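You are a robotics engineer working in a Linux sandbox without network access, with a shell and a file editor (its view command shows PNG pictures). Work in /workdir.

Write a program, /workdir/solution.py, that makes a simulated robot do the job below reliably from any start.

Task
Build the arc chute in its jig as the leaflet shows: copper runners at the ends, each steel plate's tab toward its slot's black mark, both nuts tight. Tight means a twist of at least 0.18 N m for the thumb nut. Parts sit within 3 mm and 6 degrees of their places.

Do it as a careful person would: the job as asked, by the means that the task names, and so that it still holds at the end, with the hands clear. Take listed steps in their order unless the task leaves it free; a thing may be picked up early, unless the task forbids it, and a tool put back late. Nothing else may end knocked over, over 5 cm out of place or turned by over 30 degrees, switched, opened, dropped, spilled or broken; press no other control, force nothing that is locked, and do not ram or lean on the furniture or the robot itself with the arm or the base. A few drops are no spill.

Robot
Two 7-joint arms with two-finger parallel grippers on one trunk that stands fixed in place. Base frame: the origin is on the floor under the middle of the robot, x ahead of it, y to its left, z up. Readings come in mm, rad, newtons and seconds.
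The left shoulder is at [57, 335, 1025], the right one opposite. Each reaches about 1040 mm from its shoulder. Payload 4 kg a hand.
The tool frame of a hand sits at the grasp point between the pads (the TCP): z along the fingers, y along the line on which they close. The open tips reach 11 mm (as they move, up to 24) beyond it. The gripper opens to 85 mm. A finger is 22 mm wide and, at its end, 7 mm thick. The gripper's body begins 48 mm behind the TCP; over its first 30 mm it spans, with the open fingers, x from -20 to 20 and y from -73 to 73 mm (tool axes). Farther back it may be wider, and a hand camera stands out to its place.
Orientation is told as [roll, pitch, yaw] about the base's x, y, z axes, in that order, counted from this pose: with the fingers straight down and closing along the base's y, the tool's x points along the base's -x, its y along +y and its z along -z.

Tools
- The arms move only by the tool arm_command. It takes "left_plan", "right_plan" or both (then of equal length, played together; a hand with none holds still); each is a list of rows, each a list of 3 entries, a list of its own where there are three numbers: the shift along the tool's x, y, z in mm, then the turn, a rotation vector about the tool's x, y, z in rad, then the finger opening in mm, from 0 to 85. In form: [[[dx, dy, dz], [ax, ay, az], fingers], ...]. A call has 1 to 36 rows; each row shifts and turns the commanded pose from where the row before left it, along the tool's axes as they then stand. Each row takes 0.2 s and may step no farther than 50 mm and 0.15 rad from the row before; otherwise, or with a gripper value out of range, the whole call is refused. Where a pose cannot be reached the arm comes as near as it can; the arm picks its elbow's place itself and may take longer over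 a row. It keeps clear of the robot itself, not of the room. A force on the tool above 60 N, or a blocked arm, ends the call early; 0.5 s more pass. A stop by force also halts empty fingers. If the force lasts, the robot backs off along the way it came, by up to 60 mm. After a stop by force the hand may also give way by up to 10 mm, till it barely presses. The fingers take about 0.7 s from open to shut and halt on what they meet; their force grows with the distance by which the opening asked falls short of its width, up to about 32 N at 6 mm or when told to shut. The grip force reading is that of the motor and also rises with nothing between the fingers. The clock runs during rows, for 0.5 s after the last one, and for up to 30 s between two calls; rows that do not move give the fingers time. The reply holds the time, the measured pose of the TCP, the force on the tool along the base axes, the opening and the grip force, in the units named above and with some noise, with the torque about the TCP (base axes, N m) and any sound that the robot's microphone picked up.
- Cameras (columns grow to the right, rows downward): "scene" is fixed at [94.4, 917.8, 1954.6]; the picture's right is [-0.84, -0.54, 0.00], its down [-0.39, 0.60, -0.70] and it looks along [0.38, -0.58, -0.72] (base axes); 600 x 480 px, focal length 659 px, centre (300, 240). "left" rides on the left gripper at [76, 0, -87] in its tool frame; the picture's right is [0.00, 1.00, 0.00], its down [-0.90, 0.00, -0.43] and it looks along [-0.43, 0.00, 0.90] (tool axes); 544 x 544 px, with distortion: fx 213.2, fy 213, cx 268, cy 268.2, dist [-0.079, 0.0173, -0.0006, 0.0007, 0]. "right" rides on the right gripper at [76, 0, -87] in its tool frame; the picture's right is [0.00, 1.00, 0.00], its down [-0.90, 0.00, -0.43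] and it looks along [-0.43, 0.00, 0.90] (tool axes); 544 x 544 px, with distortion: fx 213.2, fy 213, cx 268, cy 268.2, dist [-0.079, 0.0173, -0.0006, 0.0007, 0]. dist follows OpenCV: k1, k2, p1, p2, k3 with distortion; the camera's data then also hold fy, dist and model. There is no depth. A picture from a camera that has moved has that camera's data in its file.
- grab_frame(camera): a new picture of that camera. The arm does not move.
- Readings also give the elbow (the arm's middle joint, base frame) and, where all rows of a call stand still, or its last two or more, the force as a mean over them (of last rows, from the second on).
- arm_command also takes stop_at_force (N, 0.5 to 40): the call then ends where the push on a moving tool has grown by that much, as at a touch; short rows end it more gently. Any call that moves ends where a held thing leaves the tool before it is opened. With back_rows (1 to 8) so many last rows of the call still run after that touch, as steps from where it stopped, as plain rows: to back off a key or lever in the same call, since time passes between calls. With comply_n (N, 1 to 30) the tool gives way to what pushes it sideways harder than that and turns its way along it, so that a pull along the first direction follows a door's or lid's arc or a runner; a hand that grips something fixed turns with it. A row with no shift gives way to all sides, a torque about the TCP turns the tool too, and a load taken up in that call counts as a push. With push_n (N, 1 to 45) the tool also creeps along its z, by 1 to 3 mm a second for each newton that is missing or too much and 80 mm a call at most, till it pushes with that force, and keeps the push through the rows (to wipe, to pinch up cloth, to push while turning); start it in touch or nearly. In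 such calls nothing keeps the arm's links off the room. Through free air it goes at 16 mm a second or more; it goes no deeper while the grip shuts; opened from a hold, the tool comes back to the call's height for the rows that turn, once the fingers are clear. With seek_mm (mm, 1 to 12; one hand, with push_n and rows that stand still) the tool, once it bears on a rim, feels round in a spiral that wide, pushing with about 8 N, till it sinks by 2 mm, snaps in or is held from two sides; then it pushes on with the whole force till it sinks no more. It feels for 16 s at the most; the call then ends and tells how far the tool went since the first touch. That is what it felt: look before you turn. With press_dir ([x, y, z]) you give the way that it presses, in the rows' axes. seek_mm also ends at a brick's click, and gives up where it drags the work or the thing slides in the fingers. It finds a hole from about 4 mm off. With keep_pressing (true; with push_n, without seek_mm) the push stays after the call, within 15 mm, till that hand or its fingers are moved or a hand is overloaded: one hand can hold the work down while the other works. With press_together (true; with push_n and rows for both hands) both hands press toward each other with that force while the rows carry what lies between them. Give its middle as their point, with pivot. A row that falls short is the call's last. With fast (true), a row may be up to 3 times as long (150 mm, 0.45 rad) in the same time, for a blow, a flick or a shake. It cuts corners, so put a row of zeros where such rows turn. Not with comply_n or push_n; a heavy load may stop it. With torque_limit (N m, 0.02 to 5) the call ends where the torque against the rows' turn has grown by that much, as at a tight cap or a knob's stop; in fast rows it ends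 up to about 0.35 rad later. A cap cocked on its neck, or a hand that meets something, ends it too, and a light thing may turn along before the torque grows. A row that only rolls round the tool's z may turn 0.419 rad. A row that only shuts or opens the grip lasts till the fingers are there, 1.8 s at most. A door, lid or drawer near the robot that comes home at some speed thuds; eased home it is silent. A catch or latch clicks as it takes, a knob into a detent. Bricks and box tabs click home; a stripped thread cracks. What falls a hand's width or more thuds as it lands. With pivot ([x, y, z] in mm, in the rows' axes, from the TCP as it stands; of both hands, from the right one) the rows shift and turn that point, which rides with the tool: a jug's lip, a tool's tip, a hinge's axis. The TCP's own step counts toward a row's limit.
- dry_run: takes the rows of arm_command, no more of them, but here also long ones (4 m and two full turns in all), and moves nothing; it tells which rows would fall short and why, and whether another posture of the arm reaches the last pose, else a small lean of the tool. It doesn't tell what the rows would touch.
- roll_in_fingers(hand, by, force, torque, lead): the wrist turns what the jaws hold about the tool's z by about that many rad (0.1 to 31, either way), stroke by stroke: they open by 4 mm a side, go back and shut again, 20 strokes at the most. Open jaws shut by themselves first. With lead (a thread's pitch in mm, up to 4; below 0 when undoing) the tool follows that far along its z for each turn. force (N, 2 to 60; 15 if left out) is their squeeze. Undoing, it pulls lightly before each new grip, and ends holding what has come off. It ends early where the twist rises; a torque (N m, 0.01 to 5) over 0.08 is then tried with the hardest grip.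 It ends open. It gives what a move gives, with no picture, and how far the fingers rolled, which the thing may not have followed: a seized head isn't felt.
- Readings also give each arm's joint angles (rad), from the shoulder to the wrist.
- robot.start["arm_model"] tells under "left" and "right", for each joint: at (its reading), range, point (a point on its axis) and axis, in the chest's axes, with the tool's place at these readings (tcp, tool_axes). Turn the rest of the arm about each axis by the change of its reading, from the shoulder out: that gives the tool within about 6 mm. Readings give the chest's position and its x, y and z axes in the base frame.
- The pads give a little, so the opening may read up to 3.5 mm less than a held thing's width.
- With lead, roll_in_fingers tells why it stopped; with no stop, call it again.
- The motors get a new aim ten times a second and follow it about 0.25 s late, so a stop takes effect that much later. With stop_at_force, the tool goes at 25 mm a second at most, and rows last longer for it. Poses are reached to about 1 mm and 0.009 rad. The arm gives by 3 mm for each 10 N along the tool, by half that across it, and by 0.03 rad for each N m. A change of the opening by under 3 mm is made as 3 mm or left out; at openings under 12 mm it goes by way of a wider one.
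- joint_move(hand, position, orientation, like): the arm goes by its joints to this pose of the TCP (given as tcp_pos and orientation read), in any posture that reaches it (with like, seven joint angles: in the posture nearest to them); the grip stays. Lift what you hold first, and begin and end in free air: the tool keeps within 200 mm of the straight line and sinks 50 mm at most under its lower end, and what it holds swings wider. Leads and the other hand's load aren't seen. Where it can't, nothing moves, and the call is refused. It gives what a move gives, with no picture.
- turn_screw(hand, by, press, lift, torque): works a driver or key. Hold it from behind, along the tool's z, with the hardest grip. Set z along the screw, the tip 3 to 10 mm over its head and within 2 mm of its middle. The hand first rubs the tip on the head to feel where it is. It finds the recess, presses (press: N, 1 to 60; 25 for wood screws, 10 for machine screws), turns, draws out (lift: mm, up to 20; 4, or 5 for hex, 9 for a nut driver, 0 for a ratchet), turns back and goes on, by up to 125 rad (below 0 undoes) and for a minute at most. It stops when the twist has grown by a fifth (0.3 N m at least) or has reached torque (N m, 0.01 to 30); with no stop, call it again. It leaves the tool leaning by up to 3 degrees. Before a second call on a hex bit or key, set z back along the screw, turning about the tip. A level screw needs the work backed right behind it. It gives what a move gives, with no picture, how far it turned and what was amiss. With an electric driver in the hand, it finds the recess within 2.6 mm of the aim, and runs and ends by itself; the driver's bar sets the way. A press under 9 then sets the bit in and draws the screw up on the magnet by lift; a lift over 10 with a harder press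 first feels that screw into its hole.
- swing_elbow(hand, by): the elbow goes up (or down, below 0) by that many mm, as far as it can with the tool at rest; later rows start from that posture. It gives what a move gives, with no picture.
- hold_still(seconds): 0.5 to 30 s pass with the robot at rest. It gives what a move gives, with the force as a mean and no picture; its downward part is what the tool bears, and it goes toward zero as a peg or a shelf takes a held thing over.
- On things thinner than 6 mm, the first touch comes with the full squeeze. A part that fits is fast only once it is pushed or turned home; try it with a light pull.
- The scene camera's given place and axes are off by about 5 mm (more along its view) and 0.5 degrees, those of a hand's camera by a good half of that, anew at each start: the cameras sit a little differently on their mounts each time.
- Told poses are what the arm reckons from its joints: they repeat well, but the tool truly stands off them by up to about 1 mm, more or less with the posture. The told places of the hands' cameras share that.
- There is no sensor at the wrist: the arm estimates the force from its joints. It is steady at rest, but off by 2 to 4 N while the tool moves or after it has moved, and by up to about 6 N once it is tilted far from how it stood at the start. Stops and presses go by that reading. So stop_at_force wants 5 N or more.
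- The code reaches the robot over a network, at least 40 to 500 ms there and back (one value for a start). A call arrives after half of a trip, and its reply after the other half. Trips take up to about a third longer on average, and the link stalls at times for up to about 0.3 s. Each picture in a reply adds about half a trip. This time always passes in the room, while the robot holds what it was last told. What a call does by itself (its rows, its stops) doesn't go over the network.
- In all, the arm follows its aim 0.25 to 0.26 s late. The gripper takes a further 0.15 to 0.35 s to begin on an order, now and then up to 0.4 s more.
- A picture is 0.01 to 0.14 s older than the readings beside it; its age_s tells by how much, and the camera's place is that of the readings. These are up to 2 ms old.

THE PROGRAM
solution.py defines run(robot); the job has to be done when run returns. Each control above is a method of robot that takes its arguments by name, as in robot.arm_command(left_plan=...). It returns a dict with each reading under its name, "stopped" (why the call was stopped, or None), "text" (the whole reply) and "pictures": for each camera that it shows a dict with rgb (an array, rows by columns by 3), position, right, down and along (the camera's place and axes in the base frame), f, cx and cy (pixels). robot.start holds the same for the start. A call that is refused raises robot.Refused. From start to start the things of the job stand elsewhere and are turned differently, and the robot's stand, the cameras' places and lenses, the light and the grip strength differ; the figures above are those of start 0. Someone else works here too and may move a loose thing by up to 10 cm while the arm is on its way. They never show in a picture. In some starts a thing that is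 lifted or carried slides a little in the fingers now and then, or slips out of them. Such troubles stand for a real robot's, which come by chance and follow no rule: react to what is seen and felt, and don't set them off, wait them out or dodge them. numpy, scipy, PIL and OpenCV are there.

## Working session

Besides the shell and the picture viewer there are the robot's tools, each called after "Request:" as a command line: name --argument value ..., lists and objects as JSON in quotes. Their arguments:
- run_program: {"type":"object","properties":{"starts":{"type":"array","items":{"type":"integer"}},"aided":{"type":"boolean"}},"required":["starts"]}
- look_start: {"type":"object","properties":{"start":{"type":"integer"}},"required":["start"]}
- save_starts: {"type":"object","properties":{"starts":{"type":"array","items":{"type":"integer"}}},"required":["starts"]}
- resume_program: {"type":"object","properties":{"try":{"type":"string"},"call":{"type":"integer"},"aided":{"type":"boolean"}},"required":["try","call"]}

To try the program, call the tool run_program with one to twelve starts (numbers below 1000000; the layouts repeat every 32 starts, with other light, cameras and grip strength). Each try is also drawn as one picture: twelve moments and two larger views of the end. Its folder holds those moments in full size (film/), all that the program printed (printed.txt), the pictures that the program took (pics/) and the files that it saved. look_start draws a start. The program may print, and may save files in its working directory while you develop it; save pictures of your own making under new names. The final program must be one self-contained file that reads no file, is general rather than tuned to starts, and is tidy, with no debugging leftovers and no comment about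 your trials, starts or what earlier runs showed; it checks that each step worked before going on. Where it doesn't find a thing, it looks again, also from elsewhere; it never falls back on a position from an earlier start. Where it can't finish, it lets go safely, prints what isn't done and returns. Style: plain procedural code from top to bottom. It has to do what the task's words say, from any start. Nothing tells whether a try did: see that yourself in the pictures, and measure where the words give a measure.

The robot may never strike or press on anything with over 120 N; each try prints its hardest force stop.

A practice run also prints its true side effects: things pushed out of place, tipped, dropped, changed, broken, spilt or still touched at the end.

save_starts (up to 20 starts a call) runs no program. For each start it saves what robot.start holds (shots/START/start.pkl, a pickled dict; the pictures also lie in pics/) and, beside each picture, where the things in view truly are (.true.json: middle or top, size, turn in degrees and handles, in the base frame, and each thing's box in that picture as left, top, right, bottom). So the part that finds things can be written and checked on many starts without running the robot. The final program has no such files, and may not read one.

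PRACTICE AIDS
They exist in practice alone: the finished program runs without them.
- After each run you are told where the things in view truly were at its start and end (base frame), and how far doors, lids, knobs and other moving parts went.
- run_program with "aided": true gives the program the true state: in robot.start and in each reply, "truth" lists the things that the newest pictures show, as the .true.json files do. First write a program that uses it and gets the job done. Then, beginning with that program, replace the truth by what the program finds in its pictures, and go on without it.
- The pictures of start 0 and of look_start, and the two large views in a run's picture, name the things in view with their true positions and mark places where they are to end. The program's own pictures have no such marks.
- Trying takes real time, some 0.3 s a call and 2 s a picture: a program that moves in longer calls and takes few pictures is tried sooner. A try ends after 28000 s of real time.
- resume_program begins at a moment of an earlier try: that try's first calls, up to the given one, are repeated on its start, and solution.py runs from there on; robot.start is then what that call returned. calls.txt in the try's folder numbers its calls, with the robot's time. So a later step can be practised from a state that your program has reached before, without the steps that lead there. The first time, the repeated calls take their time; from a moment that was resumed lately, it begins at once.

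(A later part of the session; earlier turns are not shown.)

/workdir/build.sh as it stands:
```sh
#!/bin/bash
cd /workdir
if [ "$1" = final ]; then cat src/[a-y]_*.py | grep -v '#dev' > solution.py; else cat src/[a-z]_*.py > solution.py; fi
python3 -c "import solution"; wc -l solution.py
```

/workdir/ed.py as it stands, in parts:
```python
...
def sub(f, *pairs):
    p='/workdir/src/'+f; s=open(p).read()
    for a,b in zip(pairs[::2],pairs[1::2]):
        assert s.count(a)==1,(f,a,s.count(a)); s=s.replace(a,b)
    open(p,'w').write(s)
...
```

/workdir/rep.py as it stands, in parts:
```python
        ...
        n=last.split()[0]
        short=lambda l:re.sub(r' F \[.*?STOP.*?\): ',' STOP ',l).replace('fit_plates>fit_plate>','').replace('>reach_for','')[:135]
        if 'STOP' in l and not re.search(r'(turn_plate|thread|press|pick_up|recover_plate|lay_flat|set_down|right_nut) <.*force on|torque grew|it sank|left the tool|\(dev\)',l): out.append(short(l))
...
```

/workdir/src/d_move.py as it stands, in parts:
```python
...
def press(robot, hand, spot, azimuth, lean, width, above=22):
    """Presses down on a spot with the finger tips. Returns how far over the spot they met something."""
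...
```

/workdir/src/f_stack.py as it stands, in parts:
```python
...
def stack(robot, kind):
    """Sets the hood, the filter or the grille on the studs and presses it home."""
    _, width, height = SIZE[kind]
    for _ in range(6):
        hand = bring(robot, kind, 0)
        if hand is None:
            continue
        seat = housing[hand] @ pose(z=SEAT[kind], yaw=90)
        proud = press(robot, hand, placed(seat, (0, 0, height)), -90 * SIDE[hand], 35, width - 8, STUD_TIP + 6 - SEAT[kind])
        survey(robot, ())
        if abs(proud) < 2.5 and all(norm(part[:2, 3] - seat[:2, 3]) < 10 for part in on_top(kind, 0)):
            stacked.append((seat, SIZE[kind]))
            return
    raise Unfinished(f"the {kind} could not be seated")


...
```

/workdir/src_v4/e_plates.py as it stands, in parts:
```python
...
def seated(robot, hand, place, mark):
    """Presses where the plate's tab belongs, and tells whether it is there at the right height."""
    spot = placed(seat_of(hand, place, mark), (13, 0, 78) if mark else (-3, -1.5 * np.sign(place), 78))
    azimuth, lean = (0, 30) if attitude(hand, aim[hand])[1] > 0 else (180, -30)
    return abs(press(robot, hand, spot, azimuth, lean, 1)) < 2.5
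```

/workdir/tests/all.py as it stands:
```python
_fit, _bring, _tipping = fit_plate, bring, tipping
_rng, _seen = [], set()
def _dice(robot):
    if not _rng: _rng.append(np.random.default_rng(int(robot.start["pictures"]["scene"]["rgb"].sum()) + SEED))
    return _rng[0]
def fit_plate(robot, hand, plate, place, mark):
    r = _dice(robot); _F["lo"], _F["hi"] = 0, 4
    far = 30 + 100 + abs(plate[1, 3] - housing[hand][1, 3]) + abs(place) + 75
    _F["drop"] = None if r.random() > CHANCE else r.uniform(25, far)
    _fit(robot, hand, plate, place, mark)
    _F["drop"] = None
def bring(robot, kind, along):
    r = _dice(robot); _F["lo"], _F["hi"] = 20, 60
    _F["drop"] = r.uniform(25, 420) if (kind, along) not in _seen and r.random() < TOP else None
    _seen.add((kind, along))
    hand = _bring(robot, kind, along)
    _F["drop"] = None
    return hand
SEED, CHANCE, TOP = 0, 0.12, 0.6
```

```bash
cd /workdir; ./build.sh
```

```text
1566 solution.py
```

Request:
run_program --starts '[106,107,108,109,110,111,112,113,114,115,116,117]' --aided true

```text
start 106: the program ran to its end; ended at 1646 s after 647 calls; force stops 0; side effects: none; picture: runs/039_start106/film.png
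truly, at the start (base frame, mm): arc runner middle [750.0, 395.0, 784.0], turned -90.0 degrees; splitter plate middle [750.0, 373.0, 784.0], turned -90.0 degrees; splitter plate middle [750.0, 351.0, 784.0], turned -90.0 degrees; splitter plate middle [750.0, 331.0, 784.0], turned -90.0 degrees; splitter plate middle [750.0, 309.0, 784.0], turned -90.0 degrees; splitter plate middle [750.0, 287.0, 784.0], turned -90.0 degrees; splitter plate middle [750.0, 265.0, 784.0], turned -90.0 degrees; splitter plate middle [750.0, -163.0, 784.0], turned -90.0 degrees; splitter plate middle [750.0, -185.0, 784.0], turned -90.0 degrees; splitter plate middle [750.0, -207.0, 784.0], turned -90.0 degrees; splitter plate middle [750.0, -231.0, 784.0], turned -90.0 degrees; splitter plate middle [750.0, -251.0, 784.0], turned -90.0 degrees; splitter plate middle [750.0, -275.0, 784.0], turned -90.0 degrees; arc runner middle [750.0, -295.0, 784.0], turned -90.0 degrees; chute hood middle [599.0, 283.0, 759.0], turned -51.0 degrees; flame filter middle [529.0, -216.0, 744.0], turned 101.0 degrees
truly, at the end (base frame, mm): chute hood middle [726.0, 50.0, 812.0], turned -90.0 degrees; flame filter middle [725.0, 50.0, 836.0], turned 90.0 degrees; vent grille middle [726.0, 49.0, 846.0], turned -90.0 degrees; thumb nut middle [725.0, 133.0, 860.0], turned 92.0 degrees; thumb nut middle [725.0, -33.0, 860.0], turned 63.0 degrees
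The arc chute is built and both nuts are tight.

start 107: the program ran to its end; ended at 1426 s after 577 calls; force stops 0; side effects: none; picture: runs/039_start107/film.png
truly, at the start (base frame, mm): arc runner middle [750.0, 345.0, 784.0], turned -90.0 degrees; splitter plate middle [750.0, 323.0, 784.0], turned -90.0 degrees; splitter plate middle [750.0, 301.0, 784.0], turned -90.0 degrees; splitter plate middle [750.0, 281.0, 784.0], turned -90.0 degrees; splitter plate middle [750.0, 259.0, 784.0], turned -90.0 degrees; splitter plate middle [750.0, 237.0, 784.0], turned -90.0 degrees; splitter plate middle [750.0, 215.0, 784.0], turned -90.0 degrees; splitter plate middle [750.0, -213.0, 784.0], turned -90.0 degrees; splitter plate middle [750.0, -235.0, 784.0], turned -90.0 degrees; splitter plate middle [750.0, -257.0, 784.0], turned -90.0 degrees; splitter plate middle [750.0, -281.0, 784.0], turned -90.0 degrees; splitter plate middle [750.0, -301.0, 784.0], turned -90.0 degrees; splitter plate middle [750.0, -325.0, 784.0], turned -90.0 degrees; arc runner middle [750.0, -345.0, 784.0], turned -90.0 degrees; chute hood middle [555.0, 149.0, 759.0], turned 116.0 degrees; flame filter middle [622.0, -308.0, 744.0], turned -59.0 degrees
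truly, at the end (base frame, mm): chute hood middle [726.0, 0.0, 812.0], turned 90.0 degrees; flame filter middle [725.0, 0.0, 836.0], turned 90.0 degrees; vent grille middle [725.0, 0.0, 846.0], turned 90.0 degrees; thumb nut middle [725.0, 83.0, 860.0], turned -74.0 degrees; thumb nut middle [725.0, -83.0, 860.0], turned 72.0 degrees
The arc chute is built and both nuts are tight.

start 108: the program ran to its end; ended at 1446 s after 585 calls; force stops 0; side effects: none; picture: runs/039_start108/film.png
truly, at the start (base frame, mm): arc runner middle [750.0, 295.0, 784.0], turned -90.0 degrees; splitter plate middle [750.0, 273.0, 784.0], turned -90.0 degrees; splitter plate middle [750.0, 251.0, 784.0], turned -90.0 degrees; splitter plate middle [750.0, 231.0, 784.0], turned -90.0 degrees; splitter plate middle [750.0, 209.0, 784.0], turned -90.0 degrees; splitter plate middle [750.0, 187.0, 784.0], turned -90.0 degrees; splitter plate middle [750.0, 165.0, 784.0], turned -90.0 degrees; splitter plate middle [750.0, -263.0, 784.0], turned -90.0 degrees; splitter plate middle [750.0, -285.0, 784.0], turned -90.0 degrees; splitter plate middle [750.0, -307.0, 784.0], turned -90.0 degrees; splitter plate middle [750.0, -331.0, 784.0], turned -90.0 degrees; splitter plate middle [750.0, -351.0, 784.0], turned -90.0 degrees; splitter plate middle [750.0, -375.0, 784.0], turned -90.0 degrees; arc runner middle [750.0, -395.0, 784.0], turned -90.0 degrees; chute hood middle [610.0, 221.0, 759.0], turned 84.0 degrees; flame filter middle [592.0, -328.0, 744.0], turned 134.0 degrees
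truly, at the end (base frame, mm): chute hood middle [726.0, -50.0, 812.0], turned 90.0 degrees; flame filter middle [726.0, -50.0, 836.0], turned -90.0 degrees; vent grille middle [726.0, -50.0, 846.0], turned 90.0 degrees; thumb nut middle [725.0, 33.0, 860.0], turned 169.0 degrees; thumb nut middle [725.0, -133.0, 860.0], turned 30.0 degrees
The arc chute is built and both nuts are tight.

start 109: the program ran to its end; ended at 1433 s after 574 calls; force stops 0; side effects: none; picture: runs/039_start109/film.png
truly, at the start (base frame, mm): arc runner middle [750.0, 395.0, 784.0], turned -90.0 degrees; splitter plate middle [750.0, 373.0, 784.0], turned -90.0 degrees; splitter plate middle [750.0, 351.0, 784.0], turned -90.0 degrees; splitter plate middle [750.0, 331.0, 784.0], turned -90.0 degrees; splitter plate middle [750.0, 309.0, 784.0], turned -90.0 degrees; splitter plate middle [750.0, 287.0, 784.0], turned -90.0 degrees; splitter plate middle [750.0, 265.0, 784.0], turned -90.0 degrees; splitter plate middle [750.0, -163.0, 784.0], turned -90.0 degrees; splitter plate middle [750.0, -185.0, 784.0], turned -90.0 degrees; splitter plate middle [750.0, -207.0, 784.0], turned -90.0 degrees; splitter plate middle [750.0, -231.0, 784.0], turned -90.0 degrees; splitter plate middle [750.0, -251.0, 784.0], turned -90.0 degrees; splitter plate middle [750.0, -275.0, 784.0], turned -90.0 degrees; arc runner middle [750.0, -295.0, 784.0], turned -90.0 degrees; chute hood middle [617.0, 361.0, 759.0], turned 88.0 degrees; flame filter middle [600.0, -143.0, 744.0], turned -18.0 degrees
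truly, at the end (base frame, mm): chute hood middle [724.0, 50.0, 812.0], turned -90.0 degrees; flame filter middle [725.0, 50.0, 836.0], turned 90.0 degrees; vent grille middle [724.0, 50.0, 846.0], turned -90.0 degrees; thumb nut middle [725.0, 132.0, 860.0], turned -115.0 degrees; thumb nut middle [725.0, -34.0, 860.0], turned 40.0 degrees
The arc chute is built and both nuts are tight.

start 110: the program ran to its end; ended at 1720 s after 736 calls; force stops 0; side effects: none; picture: runs/039_start110/film.png
truly, at the start (base frame, mm): arc runner middle [750.0, 345.0, 784.0], turned -90.0 degrees; splitter plate middle [750.0, 323.0, 784.0], turned -90.0 degrees; splitter plate middle [750.0, 301.0, 784.0], turned -90.0 degrees; splitter plate middle [750.0, 281.0, 784.0], turned -90.0 degrees; splitter plate middle [750.0, 259.0, 784.0], turned -90.0 degrees; splitter plate middle [750.0, 237.0, 784.0], turned -90.0 degrees; splitter plate middle [750.0, 215.0, 784.0], turned -90.0 degrees; splitter plate middle [750.0, -213.0, 784.0], turned -90.0 degrees; splitter plate middle [750.0, -235.0, 784.0], turned -90.0 degrees; splitter plate middle [750.0, -257.0, 784.0], turned -90.0 degrees; splitter plate middle [750.0, -281.0, 784.0], turned -90.0 degrees; splitter plate middle [750.0, -301.0, 784.0], turned -90.0 degrees; splitter plate middle [750.0, -325.0, 784.0], turned -90.0 degrees; arc runner middle [750.0, -345.0, 784.0], turned -90.0 degrees; chute hood middle [587.0, 255.0, 759.0], turned -50.0 degrees; flame filter middle [614.0, -266.0, 744.0], turned 90.0 degrees
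truly, at the end (base frame, mm): chute hood middle [725.0, 0.0, 812.0], turned -90.0 degrees; flame filter middle [726.0, 0.0, 836.0], turned 90.0 degrees; vent grille middle [726.0, 0.0, 846.0], turned 90.0 degrees; thumb nut middle [725.0, 83.0, 860.0], turned 151.0 degrees; thumb nut middle [725.0, -83.0, 860.0], turned -66.0 degrees
The arc chute is built and both nuts are tight.

start 111: the program ran to its end; ended at 1492 s after 589 calls; force stops 0; side effects: none; picture: runs/039_start111/film.png
truly, at the start (base frame, mm): arc runner middle [750.0, 295.0, 784.0], turned -90.0 degrees; splitter plate middle [750.0, 273.0, 784.0], turned -90.0 degrees; splitter plate middle [750.0, 251.0, 784.0], turned -90.0 degrees; splitter plate middle [750.0, 231.0, 784.0], turned -90.0 degrees; splitter plate middle [750.0, 209.0, 784.0], turned -90.0 degrees; splitter plate middle [750.0, 187.0, 784.0], turned -90.0 degrees; splitter plate middle [750.0, 165.0, 784.0], turned -90.0 degrees; splitter plate middle [750.0, -263.0, 784.0], turned -90.0 degrees; splitter plate middle [750.0, -285.0, 784.0], turned -90.0 degrees; splitter plate middle [750.0, -307.0, 784.0], turned -90.0 degrees; splitter plate middle [750.0, -331.0, 784.0], turned -90.0 degrees; splitter plate middle [750.0, -351.0, 784.0], turned -90.0 degrees; splitter plate middle [750.0, -375.0, 784.0], turned -90.0 degrees; arc runner middle [750.0, -395.0, 784.0], turned -90.0 degrees; chute hood middle [601.0, 143.0, 759.0], turned 28.0 degrees; flame filter middle [582.0, -233.0, 744.0], turned -23.0 degrees
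truly, at the end (base frame, mm): chute hood middle [725.0, -51.0, 812.0], turned -90.0 degrees; flame filter middle [726.0, -50.0, 836.0], turned 90.0 degrees; vent grille middle [725.0, -50.0, 846.0], turned -90.0 degrees; thumb nut middle [725.0, 33.0, 860.0], turned -52.0 degrees; thumb nut middle [725.0, -133.0, 860.0], turned -99.0 degrees
The arc chute is built and both nuts are tight.

start 112: the program ran to its end; ended at 1404 s after 576 calls; force stops 0; side effects: none; picture: runs/039_start112/film.png
truly, at the start (base frame, mm): arc runner middle [750.0, 295.0, 784.0], turned -90.0 degrees; splitter plate middle [750.0, 273.0, 784.0], turned -90.0 degrees; splitter plate middle [750.0, 251.0, 784.0], turned -90.0 degrees; splitter plate middle [750.0, 231.0, 784.0], turned -90.0 degrees; splitter plate middle [750.0, 209.0, 784.0], turned -90.0 degrees; splitter plate middle [750.0, 187.0, 784.0], turned -90.0 degrees; splitter plate middle [750.0, 165.0, 784.0], turned -90.0 degrees; splitter plate middle [750.0, -263.0, 784.0], turned -90.0 degrees; splitter plate middle [750.0, -285.0, 784.0], turned -90.0 degrees; splitter plate middle [750.0, -307.0, 784.0], turned -90.0 degrees; splitter plate middle [750.0, -331.0, 784.0], turned -90.0 degrees; splitter plate middle [750.0, -351.0, 784.0], turned -90.0 degrees; splitter plate middle [750.0, -375.0, 784.0], turned -90.0 degrees; arc runner middle [750.0, -395.0, 784.0], turned -90.0 degrees; chute hood middle [586.0, 170.0, 759.0], turned 172.0 degrees; flame filter middle [558.0, -386.0, 744.0], turned -111.0 degrees
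truly, at the end (base frame, mm): chute hood middle [724.0, -50.0, 812.0], turned 90.0 degrees; flame filter middle [724.0, -50.0, 836.0], turned -90.0 degrees; vent grille middle [725.0, -51.0, 846.0], turned -90.0 degrees; thumb nut middle [725.0, 33.0, 860.0], turned 34.0 degrees; thumb nut middle [725.0, -133.0, 860.0], turned -21.0 degrees
The arc chute is built and both nuts are tight.

start 113: the program ran to its end; ended at 1627 s after 589 calls; force stops 0; side effects: none; picture: runs/039_start113/film.png
truly, at the start (base frame, mm): arc runner middle [750.0, 245.0, 784.0], turned -90.0 degrees; splitter plate middle [750.0, 223.0, 784.0], turned -90.0 degrees; splitter plate middle [750.0, 201.0, 784.0], turned -90.0 degrees; splitter plate middle [750.0, 181.0, 784.0], turned -90.0 degrees; splitter plate middle [750.0, 159.0, 784.0], turned -90.0 degrees; splitter plate middle [750.0, 137.0, 784.0], turned -90.0 degrees; splitter plate middle [750.0, 115.0, 784.0], turned -90.0 degrees; splitter plate middle [750.0, -313.0, 784.0], turned -90.0 degrees; splitter plate middle [750.0, -335.0, 784.0], turned -90.0 degrees; splitter plate middle [750.0, -357.0, 784.0], turned -90.0 degrees; splitter plate middle [750.0, -381.0, 784.0], turned -90.0 degrees; splitter plate middle [750.0, -401.0, 784.0], turned -90.0 degrees; splitter plate middle [750.0, -425.0, 784.0], turned -90.0 degrees; arc runner middle [750.0, -445.0, 784.0], turned -90.0 degrees; chute hood middle [662.0, 213.0, 759.0], turned -93.0 degrees; flame filter middle [629.0, -339.0, 744.0], turned -98.0 degrees
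truly, at the end (base frame, mm): chute hood middle [725.0, -100.0, 812.0], turned -90.0 degrees; flame filter middle [725.0, -99.0, 836.0], turned -90.0 degrees; vent grille middle [725.0, -100.0, 846.0], turned -90.0 degrees; thumb nut middle [725.0, -17.0, 860.0], turned -130.0 degrees; thumb nut middle [725.0, -183.0, 860.0], turned 119.0 degrees
The arc chute is built and both nuts are tight.

start 114: the program ran to its end; ended at 1537 s after 630 calls; force stops 0; side effects: none; picture: runs/039_start114/film.png
truly, at the start (base frame, mm): arc runner middle [750.0, 395.0, 784.0], turned -90.0 degrees; splitter plate middle [750.0, 373.0, 784.0], turned -90.0 degrees; splitter plate middle [750.0, 351.0, 784.0], turned -90.0 degrees; splitter plate middle [750.0, 331.0, 784.0], turned -90.0 degrees; splitter plate middle [750.0, 309.0, 784.0], turned -90.0 degrees; splitter plate middle [750.0, 287.0, 784.0], turned -90.0 degrees; splitter plate middle [750.0, 265.0, 784.0], turned -90.0 degrees; splitter plate middle [750.0, -163.0, 784.0], turned -90.0 degrees; splitter plate middle [750.0, -185.0, 784.0], turned -90.0 degrees; splitter plate middle [750.0, -207.0, 784.0], turned -90.0 degrees; splitter plate middle [750.0, -231.0, 784.0], turned -90.0 degrees; splitter plate middle [750.0, -251.0, 784.0], turned -90.0 degrees; splitter plate middle [750.0, -275.0, 784.0], turned -90.0 degrees; arc runner middle [750.0, -295.0, 784.0], turned -90.0 degrees; chute hood middle [566.0, 323.0, 759.0], turned 102.0 degrees; flame filter middle [631.0, -156.0, 744.0], turned 98.0 degrees
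truly, at the end (base frame, mm): chute hood middle [725.0, 49.0, 812.0], turned 90.0 degrees; flame filter middle [725.0, 50.0, 836.0], turned 90.0 degrees; vent grille middle [724.0, 50.0, 846.0], turned -90.0 degrees; thumb nut middle [725.0, 132.0, 860.0], turned -1.0 degrees; thumb nut middle [725.0, -34.0, 860.0], turned -136.0 degrees
The arc chute is built and both nuts are tight.

start 115: the program ran to its end; ended at 1469 s after 575 calls; force stops 0; side effects: none; picture: runs/039_start115/film.png
truly, at the start (base frame, mm): arc runner middle [750.0, 345.0, 784.0], turned -90.0 degrees; splitter plate middle [750.0, 323.0, 784.0], turned -90.0 degrees; splitter plate middle [750.0, 301.0, 784.0], turned -90.0 degrees; splitter plate middle [750.0, 281.0, 784.0], turned -90.0 degrees; splitter plate middle [750.0, 259.0, 784.0], turned -90.0 degrees; splitter plate middle [750.0, 237.0, 784.0], turned -90.0 degrees; splitter plate middle [750.0, 215.0, 784.0], turned -90.0 degrees; splitter plate middle [750.0, -213.0, 784.0], turned -90.0 degrees; splitter plate middle [750.0, -235.0, 784.0], turned -90.0 degrees; splitter plate middle [750.0, -257.0, 784.0], turned -90.0 degrees; splitter plate middle [750.0, -281.0, 784.0], turned -90.0 degrees; splitter plate middle [750.0, -301.0, 784.0], turned -90.0 degrees; splitter plate middle [750.0, -325.0, 784.0], turned -90.0 degrees; arc runner middle [750.0, -345.0, 784.0], turned -90.0 degrees; chute hood middle [728.0, 483.0, 759.0], turned 152.0 degrees; flame filter middle [607.0, -279.0, 744.0], turned -44.0 degrees
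truly, at the end (base frame, mm): chute hood middle [725.0, 0.0, 812.0], turned 90.0 degrees; flame filter middle [725.0, 0.0, 836.0], turned 90.0 degrees; vent grille middle [725.0, -1.0, 846.0], turned -90.0 degrees; thumb nut middle [725.0, 83.0, 860.0], turned 41.0 degrees; thumb nut middle [725.0, -83.0, 860.0], turned -174.0 degrees
The arc chute is built and both nuts are tight.

start 116: the program ran to its end; ended at 1357 s after 558 calls; force stops 0; side effects: none; picture: runs/039_start116/film.png
truly, at the start (base frame, mm): arc runner middle [750.0, 345.0, 784.0], turned -90.0 degrees; splitter plate middle [750.0, 323.0, 784.0], turned -90.0 degrees; splitter plate middle [750.0, 301.0, 784.0], turned -90.0 degrees; splitter plate middle [750.0, 281.0, 784.0], turned -90.0 degrees; splitter plate middle [750.0, 259.0, 784.0], turned -90.0 degrees; splitter plate middle [750.0, 237.0, 784.0], turned -90.0 degrees; splitter plate middle [750.0, 215.0, 784.0], turned -90.0 degrees; splitter plate middle [750.0, -213.0, 784.0], turned -90.0 degrees; splitter plate middle [750.0, -235.0, 784.0], turned -90.0 degrees; splitter plate middle [750.0, -257.0, 784.0], turned -90.0 degrees; splitter plate middle [750.0, -281.0, 784.0], turned -90.0 degrees; splitter plate middle [750.0, -301.0, 784.0], turned -90.0 degrees; splitter plate middle [750.0, -325.0, 784.0], turned -90.0 degrees; arc runner middle [750.0, -345.0, 784.0], turned -90.0 degrees; chute hood middle [590.0, 158.0, 759.0], turned -68.0 degrees; flame filter middle [672.0, -243.0, 744.0], turned 88.0 degrees
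truly, at the end (base frame, mm): chute hood middle [726.0, 0.0, 812.0], turned -90.0 degrees; flame filter middle [725.0, 0.0, 836.0], turned 90.0 degrees; vent grille middle [725.0, 1.0, 846.0], turned 90.0 degrees; thumb nut middle [725.0, 83.0, 860.0], turned -120.0 degrees; thumb nut middle [725.0, -83.0, 860.0], turned 66.0 degrees
The arc chute is built and both nuts are tight.

start 117: the program ran to its end; ended at 1602 s after 566 calls; force stops 0; side effects: none; picture: runs/039_start117/film.png
truly, at the start (base frame, mm): arc runner middle [750.0, 345.0, 784.0], turned -90.0 degrees; splitter plate middle [750.0, 323.0, 784.0], turned -90.0 degrees; splitter plate middle [750.0, 301.0, 784.0], turned -90.0 degrees; splitter plate middle [750.0, 281.0, 784.0], turned -90.0 degrees; splitter plate middle [750.0, 259.0, 784.0], turned -90.0 degrees; splitter plate middle [750.0, 237.0, 784.0], turned -90.0 degrees; splitter plate middle [750.0, 215.0, 784.0], turned -90.0 degrees; splitter plate middle [750.0, -213.0, 784.0], turned -90.0 degrees; splitter plate middle [750.0, -235.0, 784.0], turned -90.0 degrees; splitter plate middle [750.0, -257.0, 784.0], turned -90.0 degrees; splitter plate middle [750.0, -281.0, 784.0], turned -90.0 degrees; splitter plate middle [750.0, -301.0, 784.0], turned -90.0 degrees; splitter plate middle [750.0, -325.0, 784.0], turned -90.0 degrees; arc runner middle [750.0, -345.0, 784.0], turned -90.0 degrees; chute hood middle [599.0, 261.0, 759.0], turned -78.0 degrees; flame filter middle [636.0, -270.0, 744.0], turned -56.0 degrees
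truly, at the end (base frame, mm): chute hood middle [725.0, 0.0, 812.0], turned -90.0 degrees; flame filter middle [725.0, 0.0, 836.0], turned 90.0 degrees; vent grille middle [725.0, 0.0, 846.0], turned 90.0 degrees; thumb nut middle [725.0, 83.0, 860.0], turned -91.0 degrees; thumb nut middle [725.0, -83.0, 860.0], turned 109.0 degrees
The arc chute is built and both nuts are tight.
```

```bash
cd /workdir; python3 rep.py 039 s | cut -c1-260
```

```text
== 039_start106 647 t1646
   press 0.8 -0.1 0.1 0.1 0.2 0.3 0.3 0.2 0.9 1.1 0.9 0.8 0.9 0.8 0.3 1.7 0.1 0.2 -0.1 0.4 1.1 1.6 0.1 1.1 | strokes ...................0000..................3..71101110 | grips 0.5 1.5, 1.2 -0.1, 0.8 -0.1, -0.3 -0.3, -0.3 0.4, 0.0 -0.5, 0.1 -0.1, 0.1 0.1
   255 slid [0.34 0.00 -1.07 -0.00 -3.12 -0.00] 0.97
   368 LOST nut <694 454 798 | 10 -35 179>
   389 LOST nut <649 438 797 | 37 -35 -179>
   437 LOST nut <642 -106 797 | 17 -35 -179>
== 039_start107 577 t1426
   press -0.1 0.5 0.7 0.6 0.5 0.3 0.6 0.5 -0.1 -0.2 -0.5 -0.2 -0.5 -0.5 0.8 0.1 0.9 1.1 0.2 0.9 -0.1 | strokes .....................6..0..................82.80 | grips 0.5 0.7, 0.5 0.0, 0.7 0.6, -0.1 -0.3, -0.1 -0.3
   127 slid [-0.30 -0.00 -4.16 -0.00 -5.52 -0.00] 0.75
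   197 slid [-0.49 0.00 -1.99 -0.00 -3.22 -0.00] 0.94
   228 slid [-1.39 0.00 -1.92 -0.00 -3.04 -0.00] 0.91
   284 slid [-0.06 0.73 -5.21 -0.24 -0.35 0.03] 0.99
== 039_start108 585 t1446
   press 0.2 -0.7 -0.6 -0.5 -0.6 -0.7 -0.3 -0.8 0.2 0.3 0.3 -0.2 0.1 -0.1 -0.3 0.1 0.5 -0.3 0.4 -0.1 0.2 | strokes ..................90030..................2.0060000 | grips 0.4 0.1, 0.5 -0.4, 0.6 0.1, 0.1 0.3, 0.1 -0.1
== 039_start109 574 t1433
   press -0.5 -0.1 -0.1 -0.1 -0.1 -0.1 -0.7 -0.1 -0.7 -0.3 -0.2 -0.6 -0.3 -0.5 0.1 0.3 0.3 0.1 0.2 -0.1 -0.1 | strokes .....................0..........9......9.88.0 | grips -0.1 -1.0, 0.7 -0.5, -0.1 -0.3, -0.2 0.1, 0.1 0.8
   143 # stand [1.13 -0.29 3.40]
   148 slid [3.95 0.00 -0.52 -0.00 -0.62 -0.00] 0.91
== 039_start110 736 t1720
   press -7.2 -0.1 -0.1 -0.1 -0.5 24.1 1.4 -0.6 -0.7 -0.7 -0.1 -0.6 -0.2 -0.2 0.1 -0.5 0.4 0.2 -0.2 0.3 0.3 -5.0 0.3 -0.1 0.1 | strokes ..................1220..................3001 | grips -0.1 0.9, 1.2 -0.3, -0.1 -0.3, -0.2 -0.5, -0.0 -0.6, -0.0 0.5, -0.2 0.3
   32 slid [-2.31 -0.00 -11.25 0.00 0.35 -0.00] 0.52
   60 found <598 -92 742 | -88 7 90> 1.19
   60 pickup 34.57 [right <624 -94 763 | 0 -7 -172> 51.00 0 [0 0 10] 44]
   67 LOST <623 -94 828 | 0 -8 -172>
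   85 found <598 -90 741 | -87 0 90> 1.72
   85 pickup 54.41 [right <605 -70 751 | -87 0 180> 76 2 [-20 0 31] 62]
   97 LOST <590 -430 830 | -87 0 180>
   114 found <582 -452 741 | -87 0 90> 1.74
   114 pickup 16.71 [right <593 -451 756 | 2 0 180> 58 0 [0 0 28] 44]
   208 LOST <706 15 882 | -179 33 -180>
   393 slid [-0.07 0.99 -6.23 0.34 -0.12 -0.00] 0.99
   420 slid [0.06 -0.31 -4.51 0.12 0.37 0.00] 1.00
   510 LOST nut <646 -86 794 | 20 -34 179>
   522 NOTE right <634 -96 740 | -169 0 0> False
== 039_start111 589 t1492
   press 0.2 -0.5 -0.2 -0.3 -0.7 -0.2 -0.8 -0.3 0.1 0.2 0.5 -0.1 -0.1 0.1 0.0 0.7 0.6 -0.1 0.6 -0.2 0.5 | strokes ...................1..1...................1101014.1 | grips 0.9 -0.4, 1.2 0.3, 1.3 -0.9, -0.4 -0.4, 0.2 -0.1
== 039_start112 576 t1404
   press -0.1 -0.3 -0.1 -0.7 -0.1 0.1 -0.1 -0.5 -0.6 -0.6 -0.1 -0.6 -0.6 -0.1 0.2 0.3 0.1 0.2 0.1 -0.1 0.1 | strokes .....................82....................2.0 | grips 0.5 0.1, 0.7 0.0, 0.6 -0.3, -0.0 -0.0, 0.0 -0.0
== 039_start113 589 t1627
   press -0.9 -0.5 -0.1 -0.1 -0.5 -0.5 -0.3 -0.1 -1.2 -1.4 -1.1 -1.1 -1.2 -1.6 -0.4 -0.7 -0.6 0.1 -0.6 0.1 -1.1 | strokes ....................0.0..................26360300 | grips -0.4 -0.6, 1.2 -0.0, -0.1 0.1, -0.1 0.2, 0.2 0.0
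   387 NOTE sought nut <725 -17 856 | -27 -0 -0> 
== 039_start114 630 t1537
   press -0.1 -1.6 -0.5 -1.2 -1.8 -1.8 -1.2 -1.9 -0.1 -0.1 -0.1 -0.6 -0.2 -0.3 0.2 -0.2 0.1 -0.8 0.1 -0.8 -0.1 | strokes ..................3..0....................30 | grips 0.4 0.1, 1.3 -0.3, 0.3 0.1, 0.9 0.7, -0.0 -0.4, -0.0 -0.1
   69 LOST <646 215 883 | -93 30 -179>
   91 found <701 238 745 | -90 2 -83> 1.84
   91 pickup 19.92 [left <690 237 760 | -0 0 -177> 58 0 [0 0 28] 44]
   230 slid [0.69 -0.00 -2.05 0.00 -3.95 -0.00] 0.94
   356 LOST filter <632 -164 794 | 98 -35 179>
== 039_start115 575 t1469
   press -0.2 0.8 0.6 0.8 0.6 0.6 0.8 0.2 -0.6 -0.6 -0.7 -0.7 -0.5 -0.3 0.9 0.2 0.9 0.9 -0.1 0.8 -0.1 | strokes .................10.....81..................2..0 | grips 0.8 0.4, 1.1 0.1, 1.0 0.3, 0.2 -0.0, -0.1 -0.1
== 039_start116 558 t1356
   press 0.1 -0.8 -0.8 -0.1 -0.2 -0.3 -0.1 -0.7 0.1 -0.1 0.1 -0.1 -0.3 0.1 0.2 0.4 0.4 0.1 0.0 -0.2 0.1 | strokes ..................1220..................3..0 | grips 0.1 0.2, 0.6 -0.2, 1.0 -0.7, -0.0 0.3, 0.0 0.1
== 039_start117 566 t1601
   press 0.2 -0.6 -0.1 -0.7 -0.2 -0.6 -0.5 -0.3 -0.1 0.3 -0.1 -0.1 -0.1 -0.6 0.2 0.6 0.6 -0.1 0.4 -0.2 0.2 | strokes .....................0..................210..4 | grips 0.8 0.3, 1.2 0.2, 0.9 -0.7, 0.4 0.2, -0.2 -0.3
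   47 slid [2.03 0.00 -3.67 -0.00 4.06 0.00] 0.82
   199 slid [-0.38 0.00 -0.43 0.00 -3.99 0.00] 0.89
   229 slid [-0.69 -0.00 -2.72 0.00 -5.80 -0.00] 0.90
   340 slid [0.06 -0.56 -3.03 0.14 0.06 -0.01] 0.95
```

```bash
cd /workdir; f(){ awk -v a=$2 -v b=$3 '/^[0-9]+ /{n=$1} n>=a&&n<=b' runs/$1/log.txt | sed 's/fit_plates>fit_plate>//; s/ Tz.* J[-0-9.,]*//' | cut -c1-190; }; f 039_start110 28 40; echo; f 039_start110 203 216
```

```text
28 t76 r take_plate <730.3 -346.3 812.5 | -0.2 -29.9 180.0> w 5.9 F [0.8, -0.4, 0.2]  
29 t77 r take_plate>seize>grip <730.4 -346.2 812.7 | 0.2 -29.9 -179.9> w 2.5 F [1.2, -0.6, 0.3]  
30 t78 r take_plate>reach_for <730.5 -346.6 843.3 | 0.3 -29.8 180.0> w 2.5 F [0.7, -0.9, -0.4]  
31 t82 r insert_plate>carry_plate>travel>reach_for <637.1 1.2 868.9 | 0.1 -30.2 180.0> w 2.5 F [2.8, 0.5, -0.6]  
32 t83 r insert_plate>carry_plate>travel>reach_for <636.9 -0.7 868.8 | 0.1 -30.2 180.0> w 2.5 F [3.1, 1.3, -0.8]  
33 PIC p010 left insert_plate
# measure [-4.50 0.00 -10.50 0.00 -3.00 0.00] 4.34 [-2.31 -0.00 -11.25 0.00 0.35 -0.00] 0.52 <653.3 -0.7 789.9 | 0.1 0.1 -0.0>
34 t87 r insert_plate>reach_for <707.7 -64.8 880.6 | -0.2 -30.3 180.0> w 2.5 F [-0.7, 0.7, -1.1]  
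35 t90 r insert_plate <708.9 -64.9 852.3 | -0.3 -30.6 -179.9> w 2.5 F [0.5, 0.3, 5.6]  
36 t92 r grip <708.3 -65.7 852.0 | -0.4 -30.5 -179.8> w 5.6 F [2.7, 0.4, 0.0]  
37 t93 r reach_for <708.3 -65.3 879.9 | -0.2 -30.0 179.9> w 5.6 F [1.5, 0.8, -1.0]  
38 t94 r reach_for <708.8 -65.1 882.2 | 0.1 -30.5 -179.8> w 5.6 F [0.9, 1.4, 1.0]  
39 t96 r seated>press>travel>reach_for <720.0 -62.8 878.1 | -0.2 -30.1 179.9> w 0.0 F [1.5, 1.3, -0.5]  
40 t98 r seated>press <719.6 -63.4 848.9 | 0.3 -30.0 179.8> w 0.0 F [1.4, 1.3, -0.8]  
# pressed [721.98 -63.35 830.00] True -7.25

203 t472 l turn_plate>reach_for <560.1 162.3 820.2 | -89.7 30.1 -179.7> w 5.6 F [1.5, 2.5, -1.9]  
204 t473 l turn_plate>seize>grip <560.1 162.4 820.1 | -89.7 30.1 -179.7> w 2.5 F [1.5, 2.5, -1.6]  
205 t477 l insert_plate>carry_plate>travel>reach_for <637.9 -0.5 881.5 | 179.6 30.2 179.7> w 2.5 F [1.2, 1.0, -4.1]  
206 PIC p039 right insert_plate
# measure [0.00 0.00 -1.50 0.00 -1.50 0.00] 5.28 [-0.47 0.00 -2.84 -0.00 -2.95 -0.00] 0.82 <652.5 -0.2 798.1 | 179.8 -2.9 -0.2>
207 t480 l insert_plate>reach_for <706.8 15.2 884.4 | -179.8 32.9 -180.0> w 3.6 F [-0.2, -0.2, -2.4]  
208 t481 l insert_plate <706.6 15.4 882.2 | -179.8 33.0 -180.0> w 0.0 F [0.2, -0.5, -2.0]  STOP stopped in row 1 (left hand): the held thing left the tool; the commanded pose is now the 
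# LOST <706.6 15.4 882.2 | -179.8 33.0 -180.0>
209 t482 l grip <706.6 15.4 882.2 | -179.8 33.0 -180.0> w 5.9 F [0.1, -0.6, -2.0]  
210 t483 l reach_for <706.4 15.2 914.0 | -179.7 33.0 -179.9> w 5.9 F [0.4, -1.0, -3.5]  
211 t485 l seated>press>travel>reach_for <709.8 13.7 882.2 | -179.9 30.4 179.9> w 0.0 F [-1.7, 1.5, 3.1]  
212 t486 l seated>press>travel>reach_for <709.9 14.6 881.4 | -179.7 30.2 -179.6> w 0.0 F [-1.5, 0.6, 5.0]  
213 t488 l seated>press <708.8 13.4 880.2 | -179.8 30.4 -179.4> w 0.0 F [-0.7, -0.8, -1.3]  STOP stopped in row 4 (left hand): the force on the tool changed by as much as was asked; the c
# pressed [712.63 15.23 830.00] True 24.05
214 t491 l seated>press <707.9 13.6 857.6 | 180.0 29.8 179.8> w 0.0 F [-2.4, -0.3, -1.1]  STOP stopped in row 11 (left hand): the force on the tool changed by as much as was asked; the 
# pressed [712.63 15.23 830.00] True 1.45
215 t492 l seated>press>reach_for <712.6 17.3 900.7 | -179.8 30.3 -179.8> w 0.0 F [0.9, -0.6, -3.0]  
216 t493 l seated>press>reach_for <710.3 15.3 900.3 | -179.9 30.3 -179.9> w 0.0 F [1.2, 0.7, -2.4]  
```

```bash
cd /workdir; python3 - <<'EOF'
from ed import *
sub('e_plates.py','return abs(press(robot, hand, spot, azimuth, lean, 1)) < 2.5','return -4.5 < press(robot, hand, spot, azimuth, lean, 1) < 3')
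sub('f_stack.py','if abs(proud) < 2.5 and all','if -4.5 < proud < 3 and all')
EOF
cp -r src src_v5; sed -i 's/^SEED, CHANCE, TOP = .*/SEED, CHANCE, TOP = 0, 0.12, 0.5/' tests/all.py; ./mk.sh all
```

```text
(no output)
```

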